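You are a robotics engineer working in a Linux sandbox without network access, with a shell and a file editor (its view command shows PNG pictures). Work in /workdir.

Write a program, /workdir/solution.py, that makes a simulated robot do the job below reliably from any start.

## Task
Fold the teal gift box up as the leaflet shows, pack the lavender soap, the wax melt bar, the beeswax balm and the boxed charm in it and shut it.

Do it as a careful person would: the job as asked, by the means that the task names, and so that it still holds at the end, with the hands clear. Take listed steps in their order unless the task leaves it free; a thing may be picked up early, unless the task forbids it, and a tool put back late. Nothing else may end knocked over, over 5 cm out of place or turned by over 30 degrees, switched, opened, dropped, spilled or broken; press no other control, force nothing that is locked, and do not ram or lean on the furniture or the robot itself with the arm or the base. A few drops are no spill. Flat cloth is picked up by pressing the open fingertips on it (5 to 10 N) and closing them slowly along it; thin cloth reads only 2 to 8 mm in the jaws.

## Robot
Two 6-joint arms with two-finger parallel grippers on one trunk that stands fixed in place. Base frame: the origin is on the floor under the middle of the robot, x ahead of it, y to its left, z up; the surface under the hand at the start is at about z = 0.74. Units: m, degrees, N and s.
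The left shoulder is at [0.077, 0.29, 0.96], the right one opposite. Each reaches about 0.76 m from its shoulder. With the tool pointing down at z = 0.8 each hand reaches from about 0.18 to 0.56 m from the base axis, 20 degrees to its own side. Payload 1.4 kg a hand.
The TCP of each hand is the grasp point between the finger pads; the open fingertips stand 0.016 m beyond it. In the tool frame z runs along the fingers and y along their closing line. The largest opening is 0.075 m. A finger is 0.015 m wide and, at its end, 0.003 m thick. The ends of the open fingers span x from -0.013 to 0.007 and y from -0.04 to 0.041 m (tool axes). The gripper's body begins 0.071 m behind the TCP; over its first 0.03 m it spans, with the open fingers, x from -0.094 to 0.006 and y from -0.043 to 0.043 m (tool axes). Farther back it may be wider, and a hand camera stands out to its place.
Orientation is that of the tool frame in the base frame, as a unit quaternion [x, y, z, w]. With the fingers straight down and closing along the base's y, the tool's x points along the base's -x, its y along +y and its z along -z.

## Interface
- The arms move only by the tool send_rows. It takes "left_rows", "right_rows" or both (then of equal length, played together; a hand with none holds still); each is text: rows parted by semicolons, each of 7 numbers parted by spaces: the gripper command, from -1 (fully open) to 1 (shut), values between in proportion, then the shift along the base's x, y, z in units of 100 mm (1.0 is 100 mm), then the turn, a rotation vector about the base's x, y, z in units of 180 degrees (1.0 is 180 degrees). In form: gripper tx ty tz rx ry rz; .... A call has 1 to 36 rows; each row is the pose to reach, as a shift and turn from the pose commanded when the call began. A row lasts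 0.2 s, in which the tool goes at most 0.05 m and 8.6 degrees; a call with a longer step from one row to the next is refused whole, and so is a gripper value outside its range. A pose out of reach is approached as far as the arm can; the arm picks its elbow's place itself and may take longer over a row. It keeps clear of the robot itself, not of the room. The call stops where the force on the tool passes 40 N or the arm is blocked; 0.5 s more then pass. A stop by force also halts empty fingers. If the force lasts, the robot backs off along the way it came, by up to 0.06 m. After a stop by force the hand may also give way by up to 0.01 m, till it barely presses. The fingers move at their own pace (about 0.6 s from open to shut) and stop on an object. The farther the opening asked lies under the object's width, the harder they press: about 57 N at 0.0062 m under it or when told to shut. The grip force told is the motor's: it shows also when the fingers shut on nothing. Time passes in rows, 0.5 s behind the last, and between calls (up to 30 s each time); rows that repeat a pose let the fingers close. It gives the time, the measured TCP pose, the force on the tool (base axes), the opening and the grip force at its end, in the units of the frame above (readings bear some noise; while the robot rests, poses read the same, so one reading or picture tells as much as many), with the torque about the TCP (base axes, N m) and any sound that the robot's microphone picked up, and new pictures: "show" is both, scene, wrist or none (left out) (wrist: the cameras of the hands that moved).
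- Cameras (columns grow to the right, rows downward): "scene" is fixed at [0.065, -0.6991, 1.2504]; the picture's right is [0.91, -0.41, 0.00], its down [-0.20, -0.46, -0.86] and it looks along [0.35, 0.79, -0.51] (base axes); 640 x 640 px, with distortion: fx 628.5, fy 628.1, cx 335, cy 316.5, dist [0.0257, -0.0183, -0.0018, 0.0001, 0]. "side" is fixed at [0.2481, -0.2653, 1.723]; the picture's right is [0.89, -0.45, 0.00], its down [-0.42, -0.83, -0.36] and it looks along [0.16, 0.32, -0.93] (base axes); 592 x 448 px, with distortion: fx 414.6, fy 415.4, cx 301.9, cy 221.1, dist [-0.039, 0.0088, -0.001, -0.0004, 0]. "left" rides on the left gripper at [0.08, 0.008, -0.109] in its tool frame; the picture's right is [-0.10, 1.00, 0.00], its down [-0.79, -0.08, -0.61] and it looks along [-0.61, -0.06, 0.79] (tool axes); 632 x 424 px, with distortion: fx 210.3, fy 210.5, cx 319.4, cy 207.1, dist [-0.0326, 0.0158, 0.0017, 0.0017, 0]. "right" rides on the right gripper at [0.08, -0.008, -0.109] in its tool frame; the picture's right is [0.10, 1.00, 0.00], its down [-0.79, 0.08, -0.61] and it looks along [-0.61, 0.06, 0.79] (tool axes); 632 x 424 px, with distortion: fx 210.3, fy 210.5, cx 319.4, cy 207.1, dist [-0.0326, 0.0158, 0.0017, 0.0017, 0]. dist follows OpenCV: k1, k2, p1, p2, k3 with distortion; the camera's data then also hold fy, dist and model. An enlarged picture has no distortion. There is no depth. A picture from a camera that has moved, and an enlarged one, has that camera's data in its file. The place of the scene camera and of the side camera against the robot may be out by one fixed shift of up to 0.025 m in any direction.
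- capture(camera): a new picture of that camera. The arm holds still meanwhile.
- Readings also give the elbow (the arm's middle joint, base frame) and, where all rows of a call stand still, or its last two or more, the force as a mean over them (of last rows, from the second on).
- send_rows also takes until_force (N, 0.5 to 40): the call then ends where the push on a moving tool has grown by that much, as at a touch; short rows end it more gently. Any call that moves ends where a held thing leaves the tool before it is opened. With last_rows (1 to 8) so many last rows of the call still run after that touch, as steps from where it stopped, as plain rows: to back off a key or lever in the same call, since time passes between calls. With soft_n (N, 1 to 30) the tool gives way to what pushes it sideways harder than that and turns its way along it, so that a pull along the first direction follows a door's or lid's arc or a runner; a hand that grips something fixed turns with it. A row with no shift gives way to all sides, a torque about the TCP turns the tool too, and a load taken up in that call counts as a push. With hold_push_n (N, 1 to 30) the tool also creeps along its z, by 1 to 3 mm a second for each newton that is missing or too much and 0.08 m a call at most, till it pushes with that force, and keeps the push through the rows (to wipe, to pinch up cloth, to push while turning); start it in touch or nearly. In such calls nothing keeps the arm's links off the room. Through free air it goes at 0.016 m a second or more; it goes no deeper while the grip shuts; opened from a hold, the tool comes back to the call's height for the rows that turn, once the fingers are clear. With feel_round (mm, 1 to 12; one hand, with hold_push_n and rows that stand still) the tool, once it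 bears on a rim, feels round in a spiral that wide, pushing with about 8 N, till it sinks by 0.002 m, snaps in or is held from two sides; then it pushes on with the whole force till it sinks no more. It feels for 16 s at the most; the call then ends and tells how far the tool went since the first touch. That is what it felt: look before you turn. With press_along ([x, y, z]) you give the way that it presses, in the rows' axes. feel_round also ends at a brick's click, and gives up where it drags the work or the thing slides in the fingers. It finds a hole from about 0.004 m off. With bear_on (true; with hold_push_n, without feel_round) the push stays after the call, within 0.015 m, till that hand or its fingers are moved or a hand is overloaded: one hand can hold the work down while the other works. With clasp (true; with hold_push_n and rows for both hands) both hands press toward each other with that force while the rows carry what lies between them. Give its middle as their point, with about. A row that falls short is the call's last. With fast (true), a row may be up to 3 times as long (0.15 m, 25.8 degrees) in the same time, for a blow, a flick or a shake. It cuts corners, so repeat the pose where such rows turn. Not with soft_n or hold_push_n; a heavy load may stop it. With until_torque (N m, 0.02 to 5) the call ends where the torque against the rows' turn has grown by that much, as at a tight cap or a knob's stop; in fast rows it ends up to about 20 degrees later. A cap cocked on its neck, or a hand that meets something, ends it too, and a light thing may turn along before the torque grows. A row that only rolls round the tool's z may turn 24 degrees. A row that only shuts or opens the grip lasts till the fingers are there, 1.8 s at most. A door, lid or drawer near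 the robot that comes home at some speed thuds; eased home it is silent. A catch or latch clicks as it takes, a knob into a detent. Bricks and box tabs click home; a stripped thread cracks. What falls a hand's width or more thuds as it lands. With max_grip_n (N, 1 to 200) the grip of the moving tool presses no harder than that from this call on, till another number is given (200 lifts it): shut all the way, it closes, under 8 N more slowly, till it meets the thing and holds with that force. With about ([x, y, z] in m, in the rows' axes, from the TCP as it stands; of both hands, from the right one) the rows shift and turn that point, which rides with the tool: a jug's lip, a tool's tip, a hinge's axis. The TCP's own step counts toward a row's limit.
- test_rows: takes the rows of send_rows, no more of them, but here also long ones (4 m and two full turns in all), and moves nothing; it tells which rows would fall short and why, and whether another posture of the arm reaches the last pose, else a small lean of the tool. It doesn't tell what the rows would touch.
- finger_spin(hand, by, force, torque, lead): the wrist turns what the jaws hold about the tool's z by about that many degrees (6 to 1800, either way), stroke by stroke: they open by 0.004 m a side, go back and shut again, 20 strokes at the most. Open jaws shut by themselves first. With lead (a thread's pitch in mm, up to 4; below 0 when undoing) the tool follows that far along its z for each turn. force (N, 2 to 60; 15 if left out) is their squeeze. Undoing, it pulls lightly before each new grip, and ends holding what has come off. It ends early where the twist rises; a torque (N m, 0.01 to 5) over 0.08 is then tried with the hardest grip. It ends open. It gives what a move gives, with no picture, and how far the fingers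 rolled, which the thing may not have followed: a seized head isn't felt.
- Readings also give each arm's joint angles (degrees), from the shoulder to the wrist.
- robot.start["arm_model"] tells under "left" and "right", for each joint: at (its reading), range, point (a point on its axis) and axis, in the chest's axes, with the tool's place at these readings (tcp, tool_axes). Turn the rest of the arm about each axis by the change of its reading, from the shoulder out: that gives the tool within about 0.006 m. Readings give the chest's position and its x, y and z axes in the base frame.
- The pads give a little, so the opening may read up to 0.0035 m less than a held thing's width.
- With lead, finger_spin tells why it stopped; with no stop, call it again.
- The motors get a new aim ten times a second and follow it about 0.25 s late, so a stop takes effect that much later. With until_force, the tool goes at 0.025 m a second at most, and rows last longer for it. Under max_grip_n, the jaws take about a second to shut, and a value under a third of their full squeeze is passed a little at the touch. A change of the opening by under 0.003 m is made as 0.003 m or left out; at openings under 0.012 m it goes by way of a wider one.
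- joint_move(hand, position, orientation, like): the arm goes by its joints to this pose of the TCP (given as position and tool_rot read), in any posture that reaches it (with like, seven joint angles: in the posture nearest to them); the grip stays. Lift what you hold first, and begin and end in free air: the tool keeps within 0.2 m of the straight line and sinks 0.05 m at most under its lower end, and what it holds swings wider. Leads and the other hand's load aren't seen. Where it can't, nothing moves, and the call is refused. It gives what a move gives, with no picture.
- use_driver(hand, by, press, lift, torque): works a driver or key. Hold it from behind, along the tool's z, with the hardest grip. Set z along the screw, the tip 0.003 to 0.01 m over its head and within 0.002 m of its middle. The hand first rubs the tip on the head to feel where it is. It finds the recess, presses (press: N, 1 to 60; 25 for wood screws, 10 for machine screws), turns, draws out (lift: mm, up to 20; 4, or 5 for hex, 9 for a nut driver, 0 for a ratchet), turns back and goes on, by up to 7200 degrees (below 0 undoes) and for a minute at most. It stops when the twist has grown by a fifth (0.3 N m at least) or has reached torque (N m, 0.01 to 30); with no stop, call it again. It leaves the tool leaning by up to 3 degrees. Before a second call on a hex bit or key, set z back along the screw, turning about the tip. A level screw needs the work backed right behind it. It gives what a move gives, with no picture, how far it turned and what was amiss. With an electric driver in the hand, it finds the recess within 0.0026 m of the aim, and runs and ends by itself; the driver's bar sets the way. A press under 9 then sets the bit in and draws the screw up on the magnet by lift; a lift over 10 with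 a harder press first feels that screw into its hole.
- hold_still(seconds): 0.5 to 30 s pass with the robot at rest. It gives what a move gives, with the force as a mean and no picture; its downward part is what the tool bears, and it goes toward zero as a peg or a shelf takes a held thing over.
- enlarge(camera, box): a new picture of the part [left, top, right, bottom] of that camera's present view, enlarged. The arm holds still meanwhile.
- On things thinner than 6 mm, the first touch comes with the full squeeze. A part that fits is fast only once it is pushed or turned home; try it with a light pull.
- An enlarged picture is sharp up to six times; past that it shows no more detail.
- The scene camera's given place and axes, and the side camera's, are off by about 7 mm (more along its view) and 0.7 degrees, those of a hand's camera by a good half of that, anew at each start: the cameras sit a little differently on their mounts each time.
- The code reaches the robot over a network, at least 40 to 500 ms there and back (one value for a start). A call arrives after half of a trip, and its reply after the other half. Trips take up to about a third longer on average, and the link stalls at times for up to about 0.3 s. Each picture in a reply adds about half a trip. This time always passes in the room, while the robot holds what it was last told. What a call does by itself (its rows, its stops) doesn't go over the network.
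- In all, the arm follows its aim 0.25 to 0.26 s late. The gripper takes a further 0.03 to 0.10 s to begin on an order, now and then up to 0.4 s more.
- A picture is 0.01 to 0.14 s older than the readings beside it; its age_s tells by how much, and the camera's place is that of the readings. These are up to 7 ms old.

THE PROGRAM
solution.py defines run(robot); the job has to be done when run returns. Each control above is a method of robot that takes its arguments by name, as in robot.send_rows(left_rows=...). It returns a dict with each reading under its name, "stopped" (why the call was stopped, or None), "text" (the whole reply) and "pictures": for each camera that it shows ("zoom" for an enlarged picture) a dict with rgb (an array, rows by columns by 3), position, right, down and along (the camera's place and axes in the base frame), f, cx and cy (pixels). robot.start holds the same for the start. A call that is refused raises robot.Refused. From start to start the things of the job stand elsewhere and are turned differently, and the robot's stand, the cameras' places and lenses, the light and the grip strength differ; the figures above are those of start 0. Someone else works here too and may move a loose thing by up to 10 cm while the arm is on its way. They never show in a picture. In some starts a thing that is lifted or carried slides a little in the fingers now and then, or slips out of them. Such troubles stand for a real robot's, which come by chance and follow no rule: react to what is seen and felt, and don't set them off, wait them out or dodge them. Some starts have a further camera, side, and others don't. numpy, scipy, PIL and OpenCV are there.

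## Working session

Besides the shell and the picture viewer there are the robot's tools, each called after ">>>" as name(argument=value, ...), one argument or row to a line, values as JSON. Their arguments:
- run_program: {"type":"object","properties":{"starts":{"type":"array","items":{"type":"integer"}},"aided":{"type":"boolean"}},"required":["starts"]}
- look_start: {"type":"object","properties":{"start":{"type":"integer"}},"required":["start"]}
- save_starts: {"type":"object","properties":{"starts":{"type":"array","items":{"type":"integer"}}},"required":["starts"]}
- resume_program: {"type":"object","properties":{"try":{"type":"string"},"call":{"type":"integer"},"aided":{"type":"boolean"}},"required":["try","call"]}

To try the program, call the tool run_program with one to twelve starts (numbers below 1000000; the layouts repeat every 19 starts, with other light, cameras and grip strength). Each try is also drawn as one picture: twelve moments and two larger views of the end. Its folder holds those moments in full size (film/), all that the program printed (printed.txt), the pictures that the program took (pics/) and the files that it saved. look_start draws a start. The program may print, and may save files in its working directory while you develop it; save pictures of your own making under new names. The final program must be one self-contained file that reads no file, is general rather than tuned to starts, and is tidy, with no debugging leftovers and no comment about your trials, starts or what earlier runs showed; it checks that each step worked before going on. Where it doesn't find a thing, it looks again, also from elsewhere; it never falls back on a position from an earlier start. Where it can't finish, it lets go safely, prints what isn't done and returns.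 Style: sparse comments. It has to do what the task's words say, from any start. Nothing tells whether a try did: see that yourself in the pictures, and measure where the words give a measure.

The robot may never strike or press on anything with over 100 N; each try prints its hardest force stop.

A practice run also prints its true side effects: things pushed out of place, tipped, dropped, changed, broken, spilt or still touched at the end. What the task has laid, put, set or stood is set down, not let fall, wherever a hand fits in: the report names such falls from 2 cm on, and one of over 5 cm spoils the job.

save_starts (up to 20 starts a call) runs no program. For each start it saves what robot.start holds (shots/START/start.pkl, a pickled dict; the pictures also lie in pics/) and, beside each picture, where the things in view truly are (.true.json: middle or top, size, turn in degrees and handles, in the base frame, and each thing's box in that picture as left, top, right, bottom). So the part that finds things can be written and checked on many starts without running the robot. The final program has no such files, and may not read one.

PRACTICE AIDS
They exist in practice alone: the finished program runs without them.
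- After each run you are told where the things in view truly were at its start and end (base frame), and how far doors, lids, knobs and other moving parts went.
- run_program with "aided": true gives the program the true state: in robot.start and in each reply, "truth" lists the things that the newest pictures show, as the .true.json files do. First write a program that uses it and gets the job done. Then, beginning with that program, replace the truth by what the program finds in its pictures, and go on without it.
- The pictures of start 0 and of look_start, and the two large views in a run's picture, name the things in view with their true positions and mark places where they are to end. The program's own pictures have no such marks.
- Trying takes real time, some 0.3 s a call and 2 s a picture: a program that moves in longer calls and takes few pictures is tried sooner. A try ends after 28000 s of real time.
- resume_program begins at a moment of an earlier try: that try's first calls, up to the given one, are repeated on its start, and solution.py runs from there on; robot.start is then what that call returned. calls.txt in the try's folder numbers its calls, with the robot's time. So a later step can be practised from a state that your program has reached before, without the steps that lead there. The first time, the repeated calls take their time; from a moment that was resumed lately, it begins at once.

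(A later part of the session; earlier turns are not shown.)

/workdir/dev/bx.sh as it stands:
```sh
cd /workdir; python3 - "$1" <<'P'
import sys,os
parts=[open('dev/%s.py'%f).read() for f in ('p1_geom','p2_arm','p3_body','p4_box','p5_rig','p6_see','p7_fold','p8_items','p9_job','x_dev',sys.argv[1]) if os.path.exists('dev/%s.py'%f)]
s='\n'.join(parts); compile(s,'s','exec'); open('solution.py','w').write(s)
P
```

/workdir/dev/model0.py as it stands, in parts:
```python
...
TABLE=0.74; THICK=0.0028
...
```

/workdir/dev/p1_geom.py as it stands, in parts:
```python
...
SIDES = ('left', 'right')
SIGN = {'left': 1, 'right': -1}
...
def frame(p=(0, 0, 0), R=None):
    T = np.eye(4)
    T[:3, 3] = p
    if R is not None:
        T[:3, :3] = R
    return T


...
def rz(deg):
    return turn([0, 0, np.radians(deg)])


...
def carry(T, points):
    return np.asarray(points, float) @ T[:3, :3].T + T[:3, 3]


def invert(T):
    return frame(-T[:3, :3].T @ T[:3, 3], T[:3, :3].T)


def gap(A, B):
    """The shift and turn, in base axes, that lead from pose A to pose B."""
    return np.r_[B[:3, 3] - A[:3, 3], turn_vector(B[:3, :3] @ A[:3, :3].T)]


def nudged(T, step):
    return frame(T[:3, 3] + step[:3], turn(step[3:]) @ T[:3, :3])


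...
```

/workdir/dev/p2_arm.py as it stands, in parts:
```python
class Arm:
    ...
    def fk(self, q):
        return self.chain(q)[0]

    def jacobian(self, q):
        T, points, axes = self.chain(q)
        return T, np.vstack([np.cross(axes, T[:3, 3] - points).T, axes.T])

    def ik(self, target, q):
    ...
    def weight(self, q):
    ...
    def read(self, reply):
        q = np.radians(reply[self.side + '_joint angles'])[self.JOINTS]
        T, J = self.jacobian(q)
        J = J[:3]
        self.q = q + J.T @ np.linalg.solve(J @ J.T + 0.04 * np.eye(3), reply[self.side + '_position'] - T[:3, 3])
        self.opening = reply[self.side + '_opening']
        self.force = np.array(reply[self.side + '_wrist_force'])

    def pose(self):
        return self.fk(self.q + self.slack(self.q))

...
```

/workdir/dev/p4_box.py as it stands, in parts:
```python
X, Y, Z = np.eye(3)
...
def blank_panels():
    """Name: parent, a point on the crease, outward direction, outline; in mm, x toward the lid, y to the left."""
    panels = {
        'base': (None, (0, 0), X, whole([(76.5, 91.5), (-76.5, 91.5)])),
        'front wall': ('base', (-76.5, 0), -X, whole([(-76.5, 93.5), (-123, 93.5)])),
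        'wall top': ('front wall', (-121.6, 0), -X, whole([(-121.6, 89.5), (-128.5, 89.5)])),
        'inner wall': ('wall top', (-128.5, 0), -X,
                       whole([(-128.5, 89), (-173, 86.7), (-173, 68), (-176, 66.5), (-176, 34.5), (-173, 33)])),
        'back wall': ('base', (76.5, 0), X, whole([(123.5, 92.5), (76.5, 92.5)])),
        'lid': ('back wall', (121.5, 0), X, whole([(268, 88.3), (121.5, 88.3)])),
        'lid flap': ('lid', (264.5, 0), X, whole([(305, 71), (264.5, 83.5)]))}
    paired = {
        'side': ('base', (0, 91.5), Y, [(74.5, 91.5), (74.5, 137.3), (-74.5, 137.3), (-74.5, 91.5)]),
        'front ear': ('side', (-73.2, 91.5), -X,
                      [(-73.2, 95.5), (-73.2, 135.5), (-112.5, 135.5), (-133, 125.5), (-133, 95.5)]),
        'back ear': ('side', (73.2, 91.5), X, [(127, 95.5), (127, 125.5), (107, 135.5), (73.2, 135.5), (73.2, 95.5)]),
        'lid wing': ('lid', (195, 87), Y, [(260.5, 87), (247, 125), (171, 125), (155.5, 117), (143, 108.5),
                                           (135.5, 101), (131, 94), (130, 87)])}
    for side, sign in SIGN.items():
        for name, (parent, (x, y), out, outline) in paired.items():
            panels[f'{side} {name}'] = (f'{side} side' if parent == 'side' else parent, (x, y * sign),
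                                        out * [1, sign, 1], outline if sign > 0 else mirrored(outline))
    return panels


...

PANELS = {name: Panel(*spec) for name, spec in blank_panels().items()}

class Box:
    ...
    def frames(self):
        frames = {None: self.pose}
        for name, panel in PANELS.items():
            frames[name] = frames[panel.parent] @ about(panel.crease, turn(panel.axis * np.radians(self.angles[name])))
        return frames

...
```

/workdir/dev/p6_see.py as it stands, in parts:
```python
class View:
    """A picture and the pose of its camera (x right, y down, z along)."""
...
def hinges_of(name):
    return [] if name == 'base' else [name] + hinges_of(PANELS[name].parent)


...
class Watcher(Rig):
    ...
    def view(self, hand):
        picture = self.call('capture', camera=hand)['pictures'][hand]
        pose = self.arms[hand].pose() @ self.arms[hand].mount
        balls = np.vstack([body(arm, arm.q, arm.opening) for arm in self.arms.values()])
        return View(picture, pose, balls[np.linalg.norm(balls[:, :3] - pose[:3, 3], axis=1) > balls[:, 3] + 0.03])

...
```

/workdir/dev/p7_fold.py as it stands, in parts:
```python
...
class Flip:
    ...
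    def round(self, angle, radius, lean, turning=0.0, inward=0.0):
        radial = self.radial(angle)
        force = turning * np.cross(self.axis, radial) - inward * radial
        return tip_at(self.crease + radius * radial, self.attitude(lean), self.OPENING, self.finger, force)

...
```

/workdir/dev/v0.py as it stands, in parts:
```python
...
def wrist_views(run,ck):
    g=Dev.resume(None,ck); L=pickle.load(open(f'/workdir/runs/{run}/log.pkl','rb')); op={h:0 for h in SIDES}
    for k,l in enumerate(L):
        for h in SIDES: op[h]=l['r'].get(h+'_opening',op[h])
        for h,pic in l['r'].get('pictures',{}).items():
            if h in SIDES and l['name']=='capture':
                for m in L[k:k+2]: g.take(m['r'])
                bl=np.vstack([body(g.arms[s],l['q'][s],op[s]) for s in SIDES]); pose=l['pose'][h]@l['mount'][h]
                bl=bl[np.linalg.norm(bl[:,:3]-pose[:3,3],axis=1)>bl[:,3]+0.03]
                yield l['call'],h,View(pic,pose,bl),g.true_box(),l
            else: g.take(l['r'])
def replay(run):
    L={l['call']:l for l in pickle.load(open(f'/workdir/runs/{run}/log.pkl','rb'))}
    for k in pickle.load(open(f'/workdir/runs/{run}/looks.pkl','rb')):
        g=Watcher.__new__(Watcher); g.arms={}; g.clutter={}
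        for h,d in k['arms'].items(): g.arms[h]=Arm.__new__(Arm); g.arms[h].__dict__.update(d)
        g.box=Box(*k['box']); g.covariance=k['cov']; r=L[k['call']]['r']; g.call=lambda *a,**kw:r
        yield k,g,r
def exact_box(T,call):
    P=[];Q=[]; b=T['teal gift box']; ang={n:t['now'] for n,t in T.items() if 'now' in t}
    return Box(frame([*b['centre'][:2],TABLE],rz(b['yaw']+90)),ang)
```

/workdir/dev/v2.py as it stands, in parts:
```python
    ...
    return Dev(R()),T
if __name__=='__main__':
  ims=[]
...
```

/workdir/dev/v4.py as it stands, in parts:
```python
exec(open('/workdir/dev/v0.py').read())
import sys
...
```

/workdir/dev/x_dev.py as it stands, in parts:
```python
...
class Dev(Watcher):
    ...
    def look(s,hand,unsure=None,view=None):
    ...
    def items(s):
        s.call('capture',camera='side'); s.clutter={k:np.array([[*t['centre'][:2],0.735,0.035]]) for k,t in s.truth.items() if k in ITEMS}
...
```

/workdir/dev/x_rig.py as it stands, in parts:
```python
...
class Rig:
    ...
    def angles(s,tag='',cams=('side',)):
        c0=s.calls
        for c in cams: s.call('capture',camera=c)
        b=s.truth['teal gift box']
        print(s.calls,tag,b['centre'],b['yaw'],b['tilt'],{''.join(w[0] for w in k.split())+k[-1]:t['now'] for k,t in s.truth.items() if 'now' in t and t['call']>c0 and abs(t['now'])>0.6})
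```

```bash
cd /workdir; python3 - <<'E'
p='dev/p4_box.py'; s=open(p).read()
s=s.replace("PANELS = {name","SLOTS = [[(-68.5, y0), (-68.5, y1), (-64, y1), (-64, y0)] for y0, y1 in ((33, 68), (-68, -33))]\nPANELS = {name")
open(p,'w').write(s)
E
grep -n "SLOTS" dev/model0.py | head -3; cat > dev/c1.py <<'E'
exec(open('/workdir/dev/v0.py').read())
import sys
def true_pose(T,call):
    b=T['teal gift box']; ang={n:t['now'] for n,t in T.items() if 'now' in t and abs(t['now'])>2}
    box=Box(frame([*b['centre'][:2],TABLE],rz(b['yaw']+90)),ang); F=box.frames(); c=box.pose[:2,3]; P=[c];Q=[c]
    for n in ('inner wall','lid flap','lid','front wall','back wall'):
        t=T.get(n)
        if t and t['call']==call and not any(abs(box.angles[k])>2 for k in hinges_of(n)):
            o=PANELS[n].outline; P.append(carry(F[n],(o.max(0)+o.min(0))/2)[:2]); Q.append(np.array(t['centre'][:2]))
    P=np.array(P)-c; Q=np.array(Q)-c; a=np.cross(P,Q).sum()/((P*P).sum()+0.003)
    return Box(nudged(box.pose,np.r_[0,0,0,0,0,a]),ang)
def dataset(run):
    D={h:[] for h in SIDES}; R=list(replay(run)); mount={h:R[-1][1].arms[h].mount for h in SIDES}
    for k,g,r in R:
        if k['truth']['teal gift box']['call']!=k['call']: continue
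        h=k['hand']; a=g.arms[h]; v=g.view(h); a.mount=mount[h]
        m0=frame([0.0804,0.0077*SIGN[h],-0.1098],a.mount[:3,:3]); e=gap(a.fk(a.q)@m0,View(r['pictures'][h]).pose)
        if np.linalg.norm(e[3:])>0.005: continue
        try: f=g.look(h,k['unsure'])
        except Trouble: continue
        tb=true_pose(k['truth'],k['call']); T=tb.pose@invert(f.box.pose)@f.tool
        D[h].append((k['call'],a.q.copy(),T,a))
    return D
if __name__=='__main__':
  for run in sys.argv[1:]:
    D=dataset(run)
    for h in SIDES:
        a=D[h][0][3]; x=np.zeros(12); W=np.array([1,1,1,.2,.2,.2])/0.0015; pr=np.r_[[0.06]*6,np.radians([0.01,0.3,0.5,1.5,1.5,0.01])]
        for it in range(4):
            A=[];Y=[]
            for c,q,T,_ in D[h]:
                tau=a.weight(q); F,J=a.jacobian(q+x[:6]+x[6:]*tau); A.append(np.hstack([J,J*tau])*W[:,None]); Y.append(gap(F,T)*W)
            x+=np.linalg.lstsq(np.vstack(A+[np.diag(1/pr)]),np.concatenate(Y+[-x/pr]),rcond=None)[0]
        print(run,h,np.degrees(x))
        for (c,q,T,_),y in zip(D[h],Y):
            e=gap(a.fk(q),T); dq=np.degrees(a.ik(T,q)-q); print('  ',c,(e[:3]*1000).round(),dq.round(1),a.weight(q)[1:5].round(1),(y/W*[1000,1000,1000,57,57,57]).round(1))
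E
sh dev/bx.sh e11; python3 dev/c1.py 032_start6 032_start11 2>/dev/null
```

```text
24:SLOTS=[[(32,-72.7),(32,-68),(69,-68),(69,-72.7)]]; SLOTS.append(_m(SLOTS[0]))
35:    for k,poly in enumerate(polys+[np.array(s,float) for s in SLOTS]):
```

```bash
cd /workdir; python3 dev/c1.py 032_start6 032_start11 2>&1 | tail -5
```

```text
  File "/workdir/dev/c1.py", line 16, in dataset
    h=k['hand']; a=g.arms[h]; v=g.view(h); a.mount=mount[h]
                                ~~~~~~^^^
  File "<string>", line 767, in view
KeyError: 'right'
```

```bash
cd /workdir; sed -i 's/g.call=lambda \*a,\*\*kw:r/g.call=lambda *a,r=r,**kw:r/' dev/v0.py; python3 dev/c1.py 032_start6 032_start11 2>&1 | grep -v -i "deprec\|np.cross"
```

```text
032_start6 left [ 0.37 -8.3   5.33 -6.72 -1.05 -1.08 -0.    0.41  0.28  0.18  2.1   0.  ]
   3 [-6. -7.  7.] [ 1.3 -4.4  3.3 -3.5 -0.9 -0.2] [6.3 4.6 0.1 0. ] [-2.9 -4.   8.3  0.7  1.  -0.1]
   8 [-3.  1.  5.] [-0.3 -4.5  6.5 -7.4 -0.9 -1.3] [8.3 3.8 0.2 0.3] [ 2.8  2.7 -1.7 -0.5 -0.3  0.4]
   10 [-4. -5.  5.] [ 0.6 -5.1  8.8 -7.9 -0.4 -0.9] [11.   5.   0.5 -0.1] [-2.3  1.6  2.3  0.4 -0.9  0.3]
   12 [-3. -9. -3.] [ 0.8 -4.4  7.7 -7.8 -1.2 -0.7] [10.4  4.4 -0.1 -0. ] [-2.4 -2.5 -1.8 -0.3 -0.2  0. ]
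   14 [-3. -6.  2.] [ 0.5 -4.1  6.2 -6.6 -1.3 -1.3] [ 9.2  4.2 -0.   0. ] [-0.6 -1.2 -1.6 -0.1  0.3 -0.3]
   46 [-3. -2.  3.] [ 0.3 -4.6  7.  -7.4 -0.7 -1.1] [8.9 4.2 0.2 0.1] [ 0.4  0.9 -2.   0.1 -0.3  0.1]
   62 [-5. -3.  4.] [ 0.5 -5.   7.6 -8.1 -0.7 -0.9] [9.  4.2 0.2 0.2] [-0.9 -1.3 -1.4 -0.3 -0.5  0. ]
   65 [-4. -1.  2.] [ 0.2 -6.5 10.7 -9.2 -0.7 -1. ] [10.5  4.5  0.   0.1] [-4.2  3.9  1.5 -0.3 -0.9  0.2]
   71 [-5. -4.  2.] [ 0.7 -4.9  6.9 -7.2 -0.7 -0.3] [8.3 4.  0.  0.1] [-1.7 -1.3 -1.4  0.2 -0.   0.4]
   98 [-1. -1.  3.] [-0.2 -4.5  7.2 -7.7 -1.  -1.7] [ 9.6  4.1 -0.1  0.2] [ 1.3  3.2 -1.2 -0.4 -0.5  0. ]
   105 [-2. -4.  3.] [ 0.3 -4.2  6.8 -7.5 -0.8 -1.2] [ 9.7  4.2 -0.   0.1] [ 0.7 -0.  -2.  -0.1 -0.3 -0.1]
032_start6 right [-0.14 -4.16  3.04 -2.52 -1.02  0.1  -0.    0.24 -0.1   0.19  1.05  0.  ]
   4 [-5.  4.  4.] [ 0.6 -2.7  2.  -1.7 -0.8  1.1] [6.1 4.6 0.1 0. ] [-3.3  2.7  2.9 -0.3  0.1 -0.2]
   18 [-3. -2.  4.] [-0.6 -2.6  3.6 -3.5 -0.9 -0.1] [8.3 3.7 0.1 0.3] [-0.2 -2.6 -0.3  0.3 -0.6 -0.3]
   21 [-2.  1.  2.] [-0.1 -2.4  4.  -3.6 -1.  -0. ] [10.5  5.   0.6 -0.1] [-0.8 -0.5  0.5  0.2 -0.5  0.1]
   23 [-2.  3. -2.] [ 0.1 -1.8  3.2 -3.3 -0.7  0.6] [ 9.9  4.4  0.  -0. ] [-1.   0.8 -1.9 -0.1 -0.4 -0.3]
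   25 [-1.  2.  2.] [-0.1 -2.1  3.2 -3.3 -0.9 -0.1] [8.9 4.3 0.  0. ] [ 0.2 -0.  -1.4  0.  -0.4  0.2]
   76 [-1.  1.  4.] [-0.2 -2.1  2.2 -2.1 -0.8 -0.1] [6.7 3.8 0.3 0.1] [ 0.7 -0.6 -0.9 -0.3  0.2  0.1]
   93 [-2. -1.  7.] [-0.5 -2.2  1.9 -1.4 -1.2 -0.6] [6.2 3.9 0.4 0.2] [ 0.8 -1.2  0.6  0.1  0.4  0.4]
032_start11 left [ 0.14 -2.46  2.44 -2.18  0.8   2.33 -0.    0.12 -0.09  0.3   0.69 -0.  ]
   3 [-1. -1.  2.] [ 0.4 -2.2  2.4 -2.   0.9  2.7] [7.3 4.6 0.1 0. ] [-2.5 -0.   2.   0.  -0.2  0.1]
   8 [-1.  2.  1.] [-0.2 -1.6  2.1 -2.1  0.8  2.1] [6.7 3.4 0.2 0.3] [ 1.1  1.3  0.2 -0.2 -0.1  0.2]
   10 [-0. -1.  3.] [ 0.2 -1.6  2.4 -2.5  0.8  2.3] [ 9.5  4.8  0.5 -0.1] [-0.1 -0.1  0.2 -0.1 -0.3 -0. ]
   12 [ 0. -1. -1.] [ 0.2 -1.   1.6 -2.1  0.8  2.5] [ 9.2  4.3  0.  -0. ] [ 0.3 -1.2 -1.2  0.1  0.   0.1]
   14 [2. 0. 0.] [ 0.1 -1.3  1.7 -2.1  0.8  2.1] [7.7 4.1 0.  0. ] [ 0.7 -0.4 -0.2 -0.   0.1 -0.2]
   46 [-0.  1.  1.] [ 0.1 -1.6  2.  -2.1  1.   2.3] [7.1 3.9 0.3 0.1] [ 0.5  0.3 -0.2  0.1 -0.1 -0. ]
   62 [-2. -1.  1.] [ 0.4 -1.6  2.1 -2.2  1.1  2.7] [6.8 4.  0.4 0.2] [-0.7 -1.5 -0.3  0.1  0.1  0. ]
   65 [1. 1. 1.] [-0.1 -1.5  2.  -2.   0.9  2.1] [8.5 4.2 0.1 0.1] [ 0.6  1.6  0.6  0.   0.  -0. ]
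   71 [-1. -1. -0.] [ 0.4 -1.5  2.3 -2.3  1.   2.3] [8.4 4.2 0.1 0.1] [-1.4 -0.8 -0.8  0.1 -0.  -0.3]
   107 [3. 4. 0.] [-0.3 -1.5  2.5 -2.8  0.6  1.8] [9.6 4.2 0.  0.1] [ 1.1  2.7 -0.2 -0.4 -0.3 -0. ]
   114 [ 2.  0. -0.] [ 0.2 -1.3  2.2 -2.3  0.8  2.6] [9.7 4.3 0.1 0.1] [-0.3 -0.6 -0.8 -0.   0.1  0.2]
   120 [0. 2. 0.] [ 0.1 -2.4  2.2 -1.8  1.2  2.7] [3.8 3.2 0.2 0.2] [-0.1  0.7  0.6  0.2 -0.   0.4]
   127 [-1.  0.  1.] [ 0.8 -2.   2.1 -1.9  1.2  2.8] [4.8 3.6 0.3 0.1] [-1.9 -1.3 -0.1  0.2 -0.  -0.1]
032_start11 right [ 0.61 -0.37 -0.71  0.85  2.37  1.58  0.    0.07 -0.04  0.14 -0.15  0.  ]
   4 [ 1. -2.  3.] [ 0.7 -0.  -0.9  1.   2.5  1.7] [6.4 4.6 0.1 0. ] [-0.6  0.2  0.7 -0.1 -0.1  0. ]
   18 [ 2. -1. -0.] [ 0.6 -0.2 -0.9  1.1  2.5  1.7] [6.6 3.3 0.2 0.4] [ 0.4 -0.3  1.3 -0.2 -0.1 -0.1]
   21 [1. 0. 2.] [ 0.6  0.4 -0.9  0.7  2.4  1.6] [ 9.1  4.8  0.6 -0.1] [ 0.4  0.6 -0.5  0.1 -0.1  0. ]
   23 [ 3. -1.  2.] [ 0.4  0.2 -0.6  0.4  2.3  1.6] [8.7 4.3 0.1 0. ] [ 1.4 -0.4 -0.7  0.3 -0.2 -0.3]
   25 [ 2. -1. -1.] [ 0.7  0.3 -0.7  0.7  2.3  1.7] [7.4 4.1 0.1 0. ] [-1.   0.4 -1.4 -0.1  0.2  0. ]
   76 [ 2. -2.  1.] [ 0.6 -0.  -0.6  0.7  2.5  1.5] [6.7 3.9 0.4 0.1] [-0.5 -0.7 -0.1 -0.1 -0.1  0.1]
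   102 [ 2.  0. -0.] [ 0.7  0.3 -1.3  1.5  2.3  1.3] [6.3 3.9 0.5 0.2] [-0.3  0.5  0.3 -0.1  0.2  0.3]
   133 [ 2. -2. -2.] [ 0.5  0.2 -0.8  0.9  2.4  1.6] [9.3 4.2 0.1 0.2] [ 0.2 -1.   0.6 -0.  -0.  -0.1]
   140 [ 2. -0. -2.] [ 0.7  0.7 -1.5  1.4  2.4  1.7] [9.5 4.3 0.1 0.1] [ 0.2  1.1 -0.  -0.1  0.2 -0. ]
```

```bash
cd /workdir; ls; ls dev; wc -l dev/p*.py dev/x_dev.py; cat dev/bx.sh; cat dev/p1_geom.py dev/p2_arm.py
```

```text
dev
pics
runs
shots
solution.py
start0
a1.py
a2.py
a3.py
a4.py
a5.py
a6.py
base0.py
bx.sh
c1.py
cal.pkl
e1.py
e10.py
e11.py
e12.py
e13.py
e2.py
e3.py
e4.py
e5.py
e6.py
e7.py
e8.py
e9.py
fake.py
geo0.py
geo1.py
h1.py
h2.py
kin0.py
lg.py
model0.py
mont.py
old_twist.py
p1_geom.py
p2_arm.py
p3_body.py
p4_box.py
p5_rig.py
p6_see.py
p7_fold.py
p9_job.py
r1.py
r2.py
t1.py
t2.py
t3.py
t4.py
v0.py
v1.py
v2.py
v3.py
v4.py
x_cal.py
x_dev.py
x_fold.py
x_rig.py
   81 dev/p1_geom.py
  118 dev/p2_arm.py
   31 dev/p3_body.py
   81 dev/p4_box.py
  197 dev/p5_rig.py
  325 dev/p6_see.py
  358 dev/p7_fold.py
   74 dev/p9_job.py
   59 dev/x_dev.py
 1324 total
cd /workdir; python3 - "$1" <<'P'
import sys,os
parts=[open('dev/%s.py'%f).read() for f in ('p1_geom','p2_arm','p3_body','p4_box','p5_rig','p6_see','p7_fold','p8_items','p9_job','x_dev',sys.argv[1]) if os.path.exists('dev/%s.py'%f)]
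s='\n'.join(parts); compile(s,'s','exec'); open('solution.py','w').write(s)
P
import copy
import heapq
import itertools
from collections import namedtuple

import cv2
import numpy as np
from scipy.spatial.transform import Rotation

SIDES = ('left', 'right')
SIGN = {'left': 1, 'right': -1}
TABLE = 0.74
CARD = 0.0028
MM = 0.001


def turn(vector):
    return cv2.Rodrigues(np.asarray(vector, float))[0]


def turn_vector(R):
    return Rotation.from_matrix(R).as_rotvec()


def frame(p=(0, 0, 0), R=None):
    T = np.eye(4)
    T[:3, 3] = p
    if R is not None:
        T[:3, :3] = R
    return T


def rx(deg):
    return turn([np.radians(deg), 0, 0])


def ry(deg):
    return turn([0, np.radians(deg), 0])


def rz(deg):
    return turn([0, 0, np.radians(deg)])


def about(point, R):
    return frame(point - R @ point, R)


def carry(T, points):
    return np.asarray(points, float) @ T[:3, :3].T + T[:3, 3]


def invert(T):
    return frame(-T[:3, :3].T @ T[:3, 3], T[:3, :3].T)


def gap(A, B):
    """The shift and turn, in base axes, that lead from pose A to pose B."""
    return np.r_[B[:3, 3] - A[:3, 3], turn_vector(B[:3, :3] @ A[:3, :3].T)]


def nudged(T, step):
    return frame(T[:3, 3] + step[:3], turn(step[3:]) @ T[:3, :3])


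def squared(R):
    u, _, vt = np.linalg.svd(R)
    return u @ vt


def unit(v):
    v = np.asarray(v, float)
    return v / (np.linalg.norm(v, axis=-1, keepdims=True) + 1e-12)


def wrap(angle, period=360):
    return (angle + period / 2) % period - period / 2


DOWN = np.diag([-1.0, 1.0, -1.0])


class Arm:
    """Kinematics of one arm, with the error between its readings and its true pose."""
    FRICTION = np.radians([0.3, 1.15, 0.75, 0.6, 0.6, 0.6])
    FLEX = np.radians([0.0, 0.12, 0.25, 1.0, 1.5, 0.0])
    STIFFNESS = np.array([80.0, 80.0, 80.0, 10.0, 10.0, 10.0])
    JOINTS = [0, 1, 3, 4, 5, 6]

    def __init__(self, side, start):
        model = start['arm_model'][side]
        chest = np.round(start['chest position'], 3)
        self.side = side
        self.at = np.radians(model['at'])[self.JOINTS]
        self.limits = np.radians(model['range'])[self.JOINTS]
        self.points = np.array(model['point'])[self.JOINTS] + chest
        self.axes = unit(np.array(model['axis'])[self.JOINTS])
        self.home = frame(np.array(model['tcp']) + chest, squared(np.array(model['tool_axes']).T))
        self.offset = np.zeros(6)
        self.flex = self.FLEX.copy()
        self.local = np.zeros(6)
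        self.read(start)
        self.width = self.opening
        self.slacken()
        pic = start['pictures'][side]
        axes = squared(np.stack([pic['right'], pic['down'], pic['along']], 1))
        self.mount = frame([0.0804, 0.0077 * SIGN[side], -0.1098], self.home[:3, :3].T @ axes)

    def chain(self, q):
        R, t = np.eye(3), np.zeros(3)
        points, axes = np.empty((6, 3)), np.empty((6, 3))
        for j, (p, a) in enumerate(zip(self.points, self.axes)):
            points[j], axes[j] = R @ p + t, R @ a
            R = R @ turn(a * (q[j] - self.at[j]))
            t = points[j] - R @ p
        return frame(t, R) @ self.home, points, axes

    def fk(self, q):
        return self.chain(q)[0]

    def jacobian(self, q):
        T, points, axes = self.chain(q)
        return T, np.vstack([np.cross(axes, T[:3, 3] - points).T, axes.T])

    def ik(self, target, q):
        q = q.copy()
        for _ in range(40):
            T, J = self.jacobian(q)
            error = gap(T, target)
            if np.abs(error).max() < 2e-5:
                return q
            step = np.linalg.solve(J.T @ J + 1e-5 * np.eye(6), J.T @ error)
            q += step * min(1.0, 0.4 / np.abs(step).max())
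        return None

    def weight(self, q):
        T, p, axes = self.chain(q)
        masses = np.array([0, 1.24, 0.85, 0.46, 0.35, 0.6])
        centres = np.array([p[0], (p[1] + p[2]) / 2, (p[2] + p[3]) / 2, (p[3] + p[4]) / 2, p[5],
                            carry(T, [-0.04, 0, -0.095])])
        moment = np.cumsum((masses[:, None] * centres)[::-1], 0)[::-1]
        moment -= np.cumsum(masses[::-1])[::-1, None] * p
        return (axes * np.cross(moment, [0, 0, -9.81])).sum(1)

    def slack(self, q):
        return self.offset + self.local + self.flex * self.weight(q)

    def read(self, reply):
        q = np.radians(reply[self.side + '_joint angles'])[self.JOINTS]
        T, J = self.jacobian(q)
        J = J[:3]
        self.q = q + J.T @ np.linalg.solve(J @ J.T + 0.04 * np.eye(3), reply[self.side + '_position'] - T[:3, 3])
        self.opening = reply[self.side + '_opening']
        self.force = np.array(reply[self.side + '_wrist_force'])

    def pose(self):
        return self.fk(self.q + self.slack(self.q))

    def solve(self, target, seed):
        """The joint readings at which the tool truly is at the target, or None."""
        q = self.ik(target, seed + self.slack(seed))
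        if q is None:
            return None
        q = q - self.slack(q - self.slack(q))
        return q if self.margin(q) > 0 else None

    def margin(self, q):
        return np.degrees(min((q - self.limits[:, 0]).min(), (self.limits[:, 1] - q).min())) - 2


    def seed(self, target):
        reach = heading(target[:3, 3] - self.points[0])
        roll = wrap(heading(-target[:3, 0]) - reach)
        return np.radians([-SIGN[self.side] * reach, 50, 70, 45, 90, SIGN[self.side] * np.clip(roll, -110, 110)])

    def slacken(self):
        self.goal, self.order, self.sent = self.q.copy(), self.q.copy(), self.fk(self.q)
        self.drag, self.push = np.zeros(6), np.zeros(3)
        self.adrift = False

    def aim(self):
        return Aim(self.fk(self.goal + self.slack(self.goal)), self.width, self.push)

    def head_for(self, q, opening, force):
        """The joint order that brings the readings to q against friction and the force."""
        self.drag = np.clip(self.drag + (q - self.goal) / np.radians(0.15), -1, 1)
        self.goal, self.width, self.push = q, opening, force
        return self.pushing(q, force) + self.drag * self.FRICTION, opening

    def pushing(self, q, force):
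        return q + self.jacobian(q)[1][:3].T @ force / self.STIFFNESS

    def rows(self, steps):
        start, rows = self.sent, []
        for self.order, opening in steps:
            self.sent = self.fk(self.order)
            d = gap(start, self.sent)
            rows.append([np.clip(1 - 2 * opening / OPEN, -1, 1), *d[:3] * 10, *d[3:] / np.pi])
        return ';'.join(' '.join(f'{x:.5f}' for x in row) for row in rows)
```

```bash
cd /workdir; cat dev/p3_body.py dev/p4_box.py dev/p5_rig.py
```

```text
# Balls (x, y, z, radius) that cover a hand and one of its fingers, in tool axes.
SHELL = MM * np.array([
    [-20, 24, -88, 24], [-20, -24, -88, 24], [-66, 24, -88, 24], [-66, -24, -88, 24], [-85, 0, -110, 18],
    [-44, 0, -120, 33], [-44, 0, -155, 33], [-44, 0, -190, 33], [87, 0, -118, 25], [50, 0, -125, 14],
    [15, 0, -130, 14]])
FINGER = MM * np.array([
    [-2, 2, 9, 7], [-6, 4, -10, 12], [-12, 6, -34, 17], [-8, 9, -60, 16], [-40, 9, -56, 17], [-75, 9, -66, 16]])


def body(arm, q, opening):
    """Balls that cover the forearm and hand; the fingers' come last."""
    T, p, axes = arm.chain(q + arm.slack(q))
    finger = FINGER + [0, opening / 2, 0, 0]
    hand = np.vstack([SHELL, finger, finger * [1, -1, 1, 1]])
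    hand[:, :3] = carry(T, hand[:, :3])
    out = unit((p[4] - p[5]) @ axes[4] * axes[4])
    forearm = [[*(p[2] + (p[3] - p[2]) * s), 0.045] for s in (0, 0.25, 0.5, 0.75, 1)]
    return np.vstack([forearm, [*(p[4] + 0.022 * out), 0.04], [*(p[3] + 0.04 * out), 0.035], hand])


def apart(a, b):
    return (np.linalg.norm(a[:, None, :3] - b[None, :, :3], axis=2) - a[:, 3:] - b[:, 3]).min(initial=1.0)


def off_trunk(balls):
    return (np.hypot(np.maximum(balls[:, 0] - 0.17, 0), np.maximum(balls[:, 2] - 0.868, 0)) - balls[:, 3]).min()


def off_table(balls):
    return (balls[:, 2] - balls[:, 3]).min() - TABLE

X, Y, Z = np.eye(3)


def mirrored(outline):
    return [(x, -y) for x, y in outline[::-1]]


def whole(half):
    return half + mirrored(half)


def blank_panels():
    """Name: parent, a point on the crease, outward direction, outline; in mm, x toward the lid, y to the left."""
    panels = {
        'base': (None, (0, 0), X, whole([(76.5, 91.5), (-76.5, 91.5)])),
        'front wall': ('base', (-76.5, 0), -X, whole([(-76.5, 93.5), (-123, 93.5)])),
        'wall top': ('front wall', (-121.6, 0), -X, whole([(-121.6, 89.5), (-128.5, 89.5)])),
        'inner wall': ('wall top', (-128.5, 0), -X,
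                       whole([(-128.5, 89), (-173, 86.7), (-173, 68), (-176, 66.5), (-176, 34.5), (-173, 33)])),
        'back wall': ('base', (76.5, 0), X, whole([(123.5, 92.5), (76.5, 92.5)])),
        'lid': ('back wall', (121.5, 0), X, whole([(268, 88.3), (121.5, 88.3)])),
        'lid flap': ('lid', (264.5, 0), X, whole([(305, 71), (264.5, 83.5)]))}
    paired = {
        'side': ('base', (0, 91.5), Y, [(74.5, 91.5), (74.5, 137.3), (-74.5, 137.3), (-74.5, 91.5)]),
        'front ear': ('side', (-73.2, 91.5), -X,
                      [(-73.2, 95.5), (-73.2, 135.5), (-112.5, 135.5), (-133, 125.5), (-133, 95.5)]),
        'back ear': ('side', (73.2, 91.5), X, [(127, 95.5), (127, 125.5), (107, 135.5), (73.2, 135.5), (73.2, 95.5)]),
        'lid wing': ('lid', (195, 87), Y, [(260.5, 87), (247, 125), (171, 125), (155.5, 117), (143, 108.5),
                                           (135.5, 101), (131, 94), (130, 87)])}
    for side, sign in SIGN.items():
        for name, (parent, (x, y), out, outline) in paired.items():
            panels[f'{side} {name}'] = (f'{side} side' if parent == 'side' else parent, (x, y * sign),
                                        out * [1, sign, 1], outline if sign > 0 else mirrored(outline))
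    return panels


class Panel:
    def __init__(self, parent, crease, out, outline):
        self.parent, self.out, self.axis = parent, out, np.cross(out, Z)
        self.crease = np.r_[MM * np.array(crease), CARD / 2]
        self.outline = np.c_[MM * np.array(outline), np.full(len(outline), CARD / 2)]
        self.length = ((self.outline - self.crease) @ out).max()
        self.rim = np.vstack([np.linspace(a, b, 2 + int(np.linalg.norm(b - a) / 0.012))[1:]
                              for a, b in zip(self.outline, np.roll(self.outline, -1, 0))])
        self.stencil = np.zeros((640, 1280), np.uint8)
        cv2.fillPoly(self.stencil, [np.int32(np.round(2 * np.array(outline) + [640, 320]))], 1)

    def covers(self, points):
        cells = np.clip(np.round(points[:, :2] * 2000 + [640, 320]), 0, [1279, 639]).astype(int)
        return self.stencil[cells[:, 1], cells[:, 0]] > 0


SLOTS = [[(-68.5, y0), (-68.5, y1), (-64, y1), (-64, y0)] for y0, y1 in ((33, 68), (-68, -33))]
PANELS = {name: Panel(*spec) for name, spec in blank_panels().items()}


class Box:
    def __init__(self, pose, angles=None):
        self.pose = pose
        self.angles = dict.fromkeys(PANELS, 0.0) | (angles or {})

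    def bent(self, angles):
        return Box(self.pose, self.angles | angles)

    def frames(self):
        frames = {None: self.pose}
        for name, panel in PANELS.items():
            frames[name] = frames[panel.parent] @ about(panel.crease, turn(panel.axis * np.radians(self.angles[name])))
        return frames

    def balls(self, without=()):
        frames = self.frames()
        points = np.vstack([carry(frames[name], panel.rim) for name, panel in PANELS.items() if name not in without])
        return np.c_[points, np.full(len(points), CARD / 2)]

    def at(self, x, y, z=0):
        return carry(self.pose, MM * np.array([x, y, z]))

    def way(self, direction):
        return self.pose[:3, :3] @ direction

OPEN = 0.075
Aim = namedtuple('Aim', 'pose opening force')


class Trouble(Exception):
    pass


def other(hand):
    return SIDES[hand == 'left']


def heading(v):
    return np.degrees(np.arctan2(v[1], v[0]))


def attitude(yaw, lean=(0, 0, 0)):
    """Fingers down with their wide edge toward yaw; then the hand leans over by the vector lean (degrees)."""
    return turn(np.radians(np.cross(Z, lean))) @ rz(yaw) @ DOWN


def fingertip(R, opening, finger):
    """The lowest point of a rounded fingertip, in tool axes."""
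    down = unit([-R[2, 0], 0, max(-R[2, 2], 0.2)])
    return np.array([0.0005 + 0.003 * np.clip(down[0] / 0.14, -1, 1), finger * (opening / 2 + 0.0005), 0.0135]) \
        + 0.0025 * down


def tip_at(point, R, opening=0.0, finger=0, force=(0, 0, 0)):
    return Aim(frame(point - R @ fingertip(R, opening, finger), R), opening, np.array(force, float))


def tool_at(pose, opening=OPEN, force=(0, 0, 0)):
    return Aim(pose, opening, np.array(force, float))


class Rig:
    """Moves the two arms, with feed-forward for their friction and for the push that is asked for."""

    def __init__(self, robot):
        self.robot = robot
        self.arms = {hand: Arm(hand, robot.start) for hand in SIDES}
        self.box = None
        self.clutter = {}

    def call(self, name, **arguments):
        reply = getattr(self.robot, name)(**arguments)
        if 'left_position' in reply:
            for arm in self.arms.values():
                arm.read(reply)
        return reply

    def send(self, steps, **options):
        """Plays, for each hand, a list of (joint order, opening)."""
        rows = {hand: [] for hand in steps}
        last = {hand: self.arms[hand].order for hand in steps}
        for step in zip(*steps.values()):
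            gaps = [gap(self.arms[hand].fk(last[hand]), self.arms[hand].fk(q)) for hand, (q, _) in zip(steps, step)]
            parts = 1 + int(max(max(np.linalg.norm(d[:3]) / 0.045, np.linalg.norm(d[3:]) / 0.14) for d in gaps))
            for hand, (q, opening) in zip(steps, step):
                rows[hand] += [(between, opening) for between in np.linspace(last[hand], q, parts + 1)[1:]]
                last[hand] = q
        for first in range(0, len(next(iter(rows.values()))), 36):
            texts = {hand + '_rows': self.arms[hand].rows(rows[hand][first:first + 36]) for hand in rows}
            reply = self.call('send_rows', **texts, **options)
            if reply['stopped']:
                for arm in self.arms.values():
                    arm.slacken()
                raise Trouble(reply['stopped'])
            for hand in rows:
                self.arms[hand].adrift |= f'{hand} hand out of reach' in reply['text']
            if any(self.arms[hand].adrift for hand in rows):
                raise Trouble('a hand fell short')

    def resync(self, hand):
        """Rows are relative, so after one that fell short the command is set afresh."""
        arm = self.arms[hand]
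        like = np.insert(np.degrees(arm.order), 2, 0.0)
        self.call('joint_move', hand=hand, position=arm.sent[:3, 3].tolist(),
                  orientation=Rotation.from_matrix(arm.sent[:3, :3]).as_quat().tolist(), like=like.tolist())
        arm.adrift = False

    def move(self, paths, step=0.03, hold=0):
        """Takes each hand in straight lines through its aims."""
        last = {hand: self.arms[hand].aim() for hand in paths}
        fine = {hand: [] for hand in paths}
        for aims in zip(*paths.values()):
            gaps = [gap(last[hand].pose, aim.pose) for hand, aim in zip(paths, aims)]
            parts = max(max(np.linalg.norm(d[:3]) / step, np.linalg.norm(d[3:]) / 0.1,
                            np.linalg.norm(aim.force - last[hand].force) / 3 - 0.99, 0.1)
                        for hand, d, aim in zip(paths, gaps, aims))
            for hand, d, aim in zip(paths, gaps, aims):
                a, last[hand] = last[hand], aim
                fine[hand] += [Aim(nudged(a.pose, d * s), a.opening + s * (aim.opening - a.opening),
                                   a.force + s * (aim.force - a.force))
                               for s in np.linspace(0, 1, 1 + int(np.ceil(parts)))[1:]]
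        joints = {hand: self.joints(hand, fine[hand], self.arms[hand].goal) for hand in paths}
        if None in joints.values():
            raise Trouble('a hand cannot reach there')
        steps = {hand: [self.arms[hand].head_for(q, aim.opening, aim.force) for q, aim in zip(joints[hand], fine[hand])]
                 for hand in paths}
        self.send({hand: rows + rows[-1:] * hold for hand, rows in steps.items()})

    def settle(self, hand, tries=2):
        """Trims away what friction leaves between the goal and the readings."""
        arm = self.arms[hand]
        for _ in range(tries):
            error = gap(arm.fk(arm.q), arm.fk(arm.goal))
            if np.linalg.norm(error[:3]) < 0.0008 and np.linalg.norm(error[3:]) < 0.02:
                return
            way = np.clip((arm.goal - arm.q) / np.radians(0.12), -1, 1)
            over = np.clip((arm.order - arm.q) * way, 0.8 * arm.FRICTION, 1.8 * arm.FRICTION)
            order = np.where(np.abs(way) < 1, arm.order + (arm.goal - arm.q) / 2, arm.goal + way * over)
            arm.drag = np.clip((order - arm.goal) / arm.FRICTION, -1, 1)
            self.send({hand: [(order, arm.width)] * 3})

    def grip(self, hand, opening, squeeze=None):
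        arm = self.arms[hand]
        arm.width = opening
        self.send({hand: [(arm.order, opening)]}, **({'max_grip_n': squeeze} if squeeze else {}))

    def tip(self, hand, finger=0):
        arm = self.arms[hand]
        pose = arm.pose()
        return carry(pose, fingertip(pose[:3, :3], arm.opening, finger))

    def obstacles(self, box=None):
        box = box or self.box
        return np.vstack([np.empty((0, 4)), *self.clutter.values()] + ([box.balls()] if box else []))

    def room(self, hand, q, opening, obstacles):
        balls = body(self.arms[hand], q, opening)
        return min(off_trunk(balls), off_table(balls), apart(balls, obstacles))

    def joints(self, hand, aims, q=None):
        """Joint readings along these aims, or None if one is out of reach."""
        arm, found = self.arms[hand], []
        for aim in aims:
            q = arm.solve(aim.pose, arm.seed(aim.pose) if q is None else q)
            if q is None:
                return None
            found.append(q)
        return found

    def travel(self, hand, aim, hold=0):
        """Goes to the aim through free air, round the box and the other arm."""
        arm, partner = self.arms[hand], self.arms[other(hand)]
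        arm.local = np.zeros(6)
        ends = self.joints(hand, [aim])
        if ends is None:
            raise Trouble(f'the {hand} hand cannot reach there')
        if arm.adrift:
            self.resync(hand)
        start, end = arm.goal, ends[0]
        obstacles = np.vstack([self.obstacles()] + [body(partner, q, partner.opening) for q in (partner.q, partner.order)])
        opening = max(arm.opening, aim.opening)
        need = min(0.025, *(self.room(hand, q, opening, obstacles) - 0.002 for q in (start, end)))

        def free(a, b):
            between = np.linspace(a, b, 3 + int(np.abs(b - a).max() / 0.06))[1:-1]
            return all(self.room(hand, q, opening, obstacles) > need for q in between)

        def lifted(q, shift):
            pose = arm.fk(q + arm.slack(q))
            return arm.solve(frame(pose[:3, 3] + shift, pose[:3, :3]), q)

        out = Y * SIGN[hand]
        shifts = [0.04 * Z, 0.09 * Z, 0.06 * (Z + out), 0.1 * Z + 0.14 * out, 0.14 * Z - 0.05 * X, 0.05 * (Z + X)]
        stops = [q for q in (lifted(q, shift) for q in (start, end) for shift in shifts) if q is not None]
        stops += self.joints(hand, [rest_aim(hand)])
        route = shortest([start, end] + stops, free)
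        if route is None:
            raise Trouble(f'the {hand} hand finds no way')
        rows = [arm.head_for(q, aim.opening, np.zeros(3)) for a, b in zip(route, route[1:])
                for q in np.linspace(a, b, 2 + int(np.abs(b - a).max() / 0.13))[1:]]
        self.send({hand: rows + rows[-1:] * hold})


def rest_aim(hand):
    return tool_at(frame([0.33, 0.3 * SIGN[hand], 0.93], DOWN))


def shortest(stops, free):
    """The shortest chain of free joint moves from stops[0] to stops[1]."""
    queue, done = [(0.0, [0])], set()
    while queue:
        cost, chain = heapq.heappop(queue)
        here = chain[-1]
        if here in done or len(chain) > 1 and not free(stops[chain[-2]], stops[here]):
            continue
        if here == 1:
            return [stops[k] for k in chain]
        done.add(here)
        for k in set(range(len(stops))) - done:
            heapq.heappush(queue, (cost + np.abs(stops[k] - stops[here]).max() + 0.05, chain + [k]))
    return None
```

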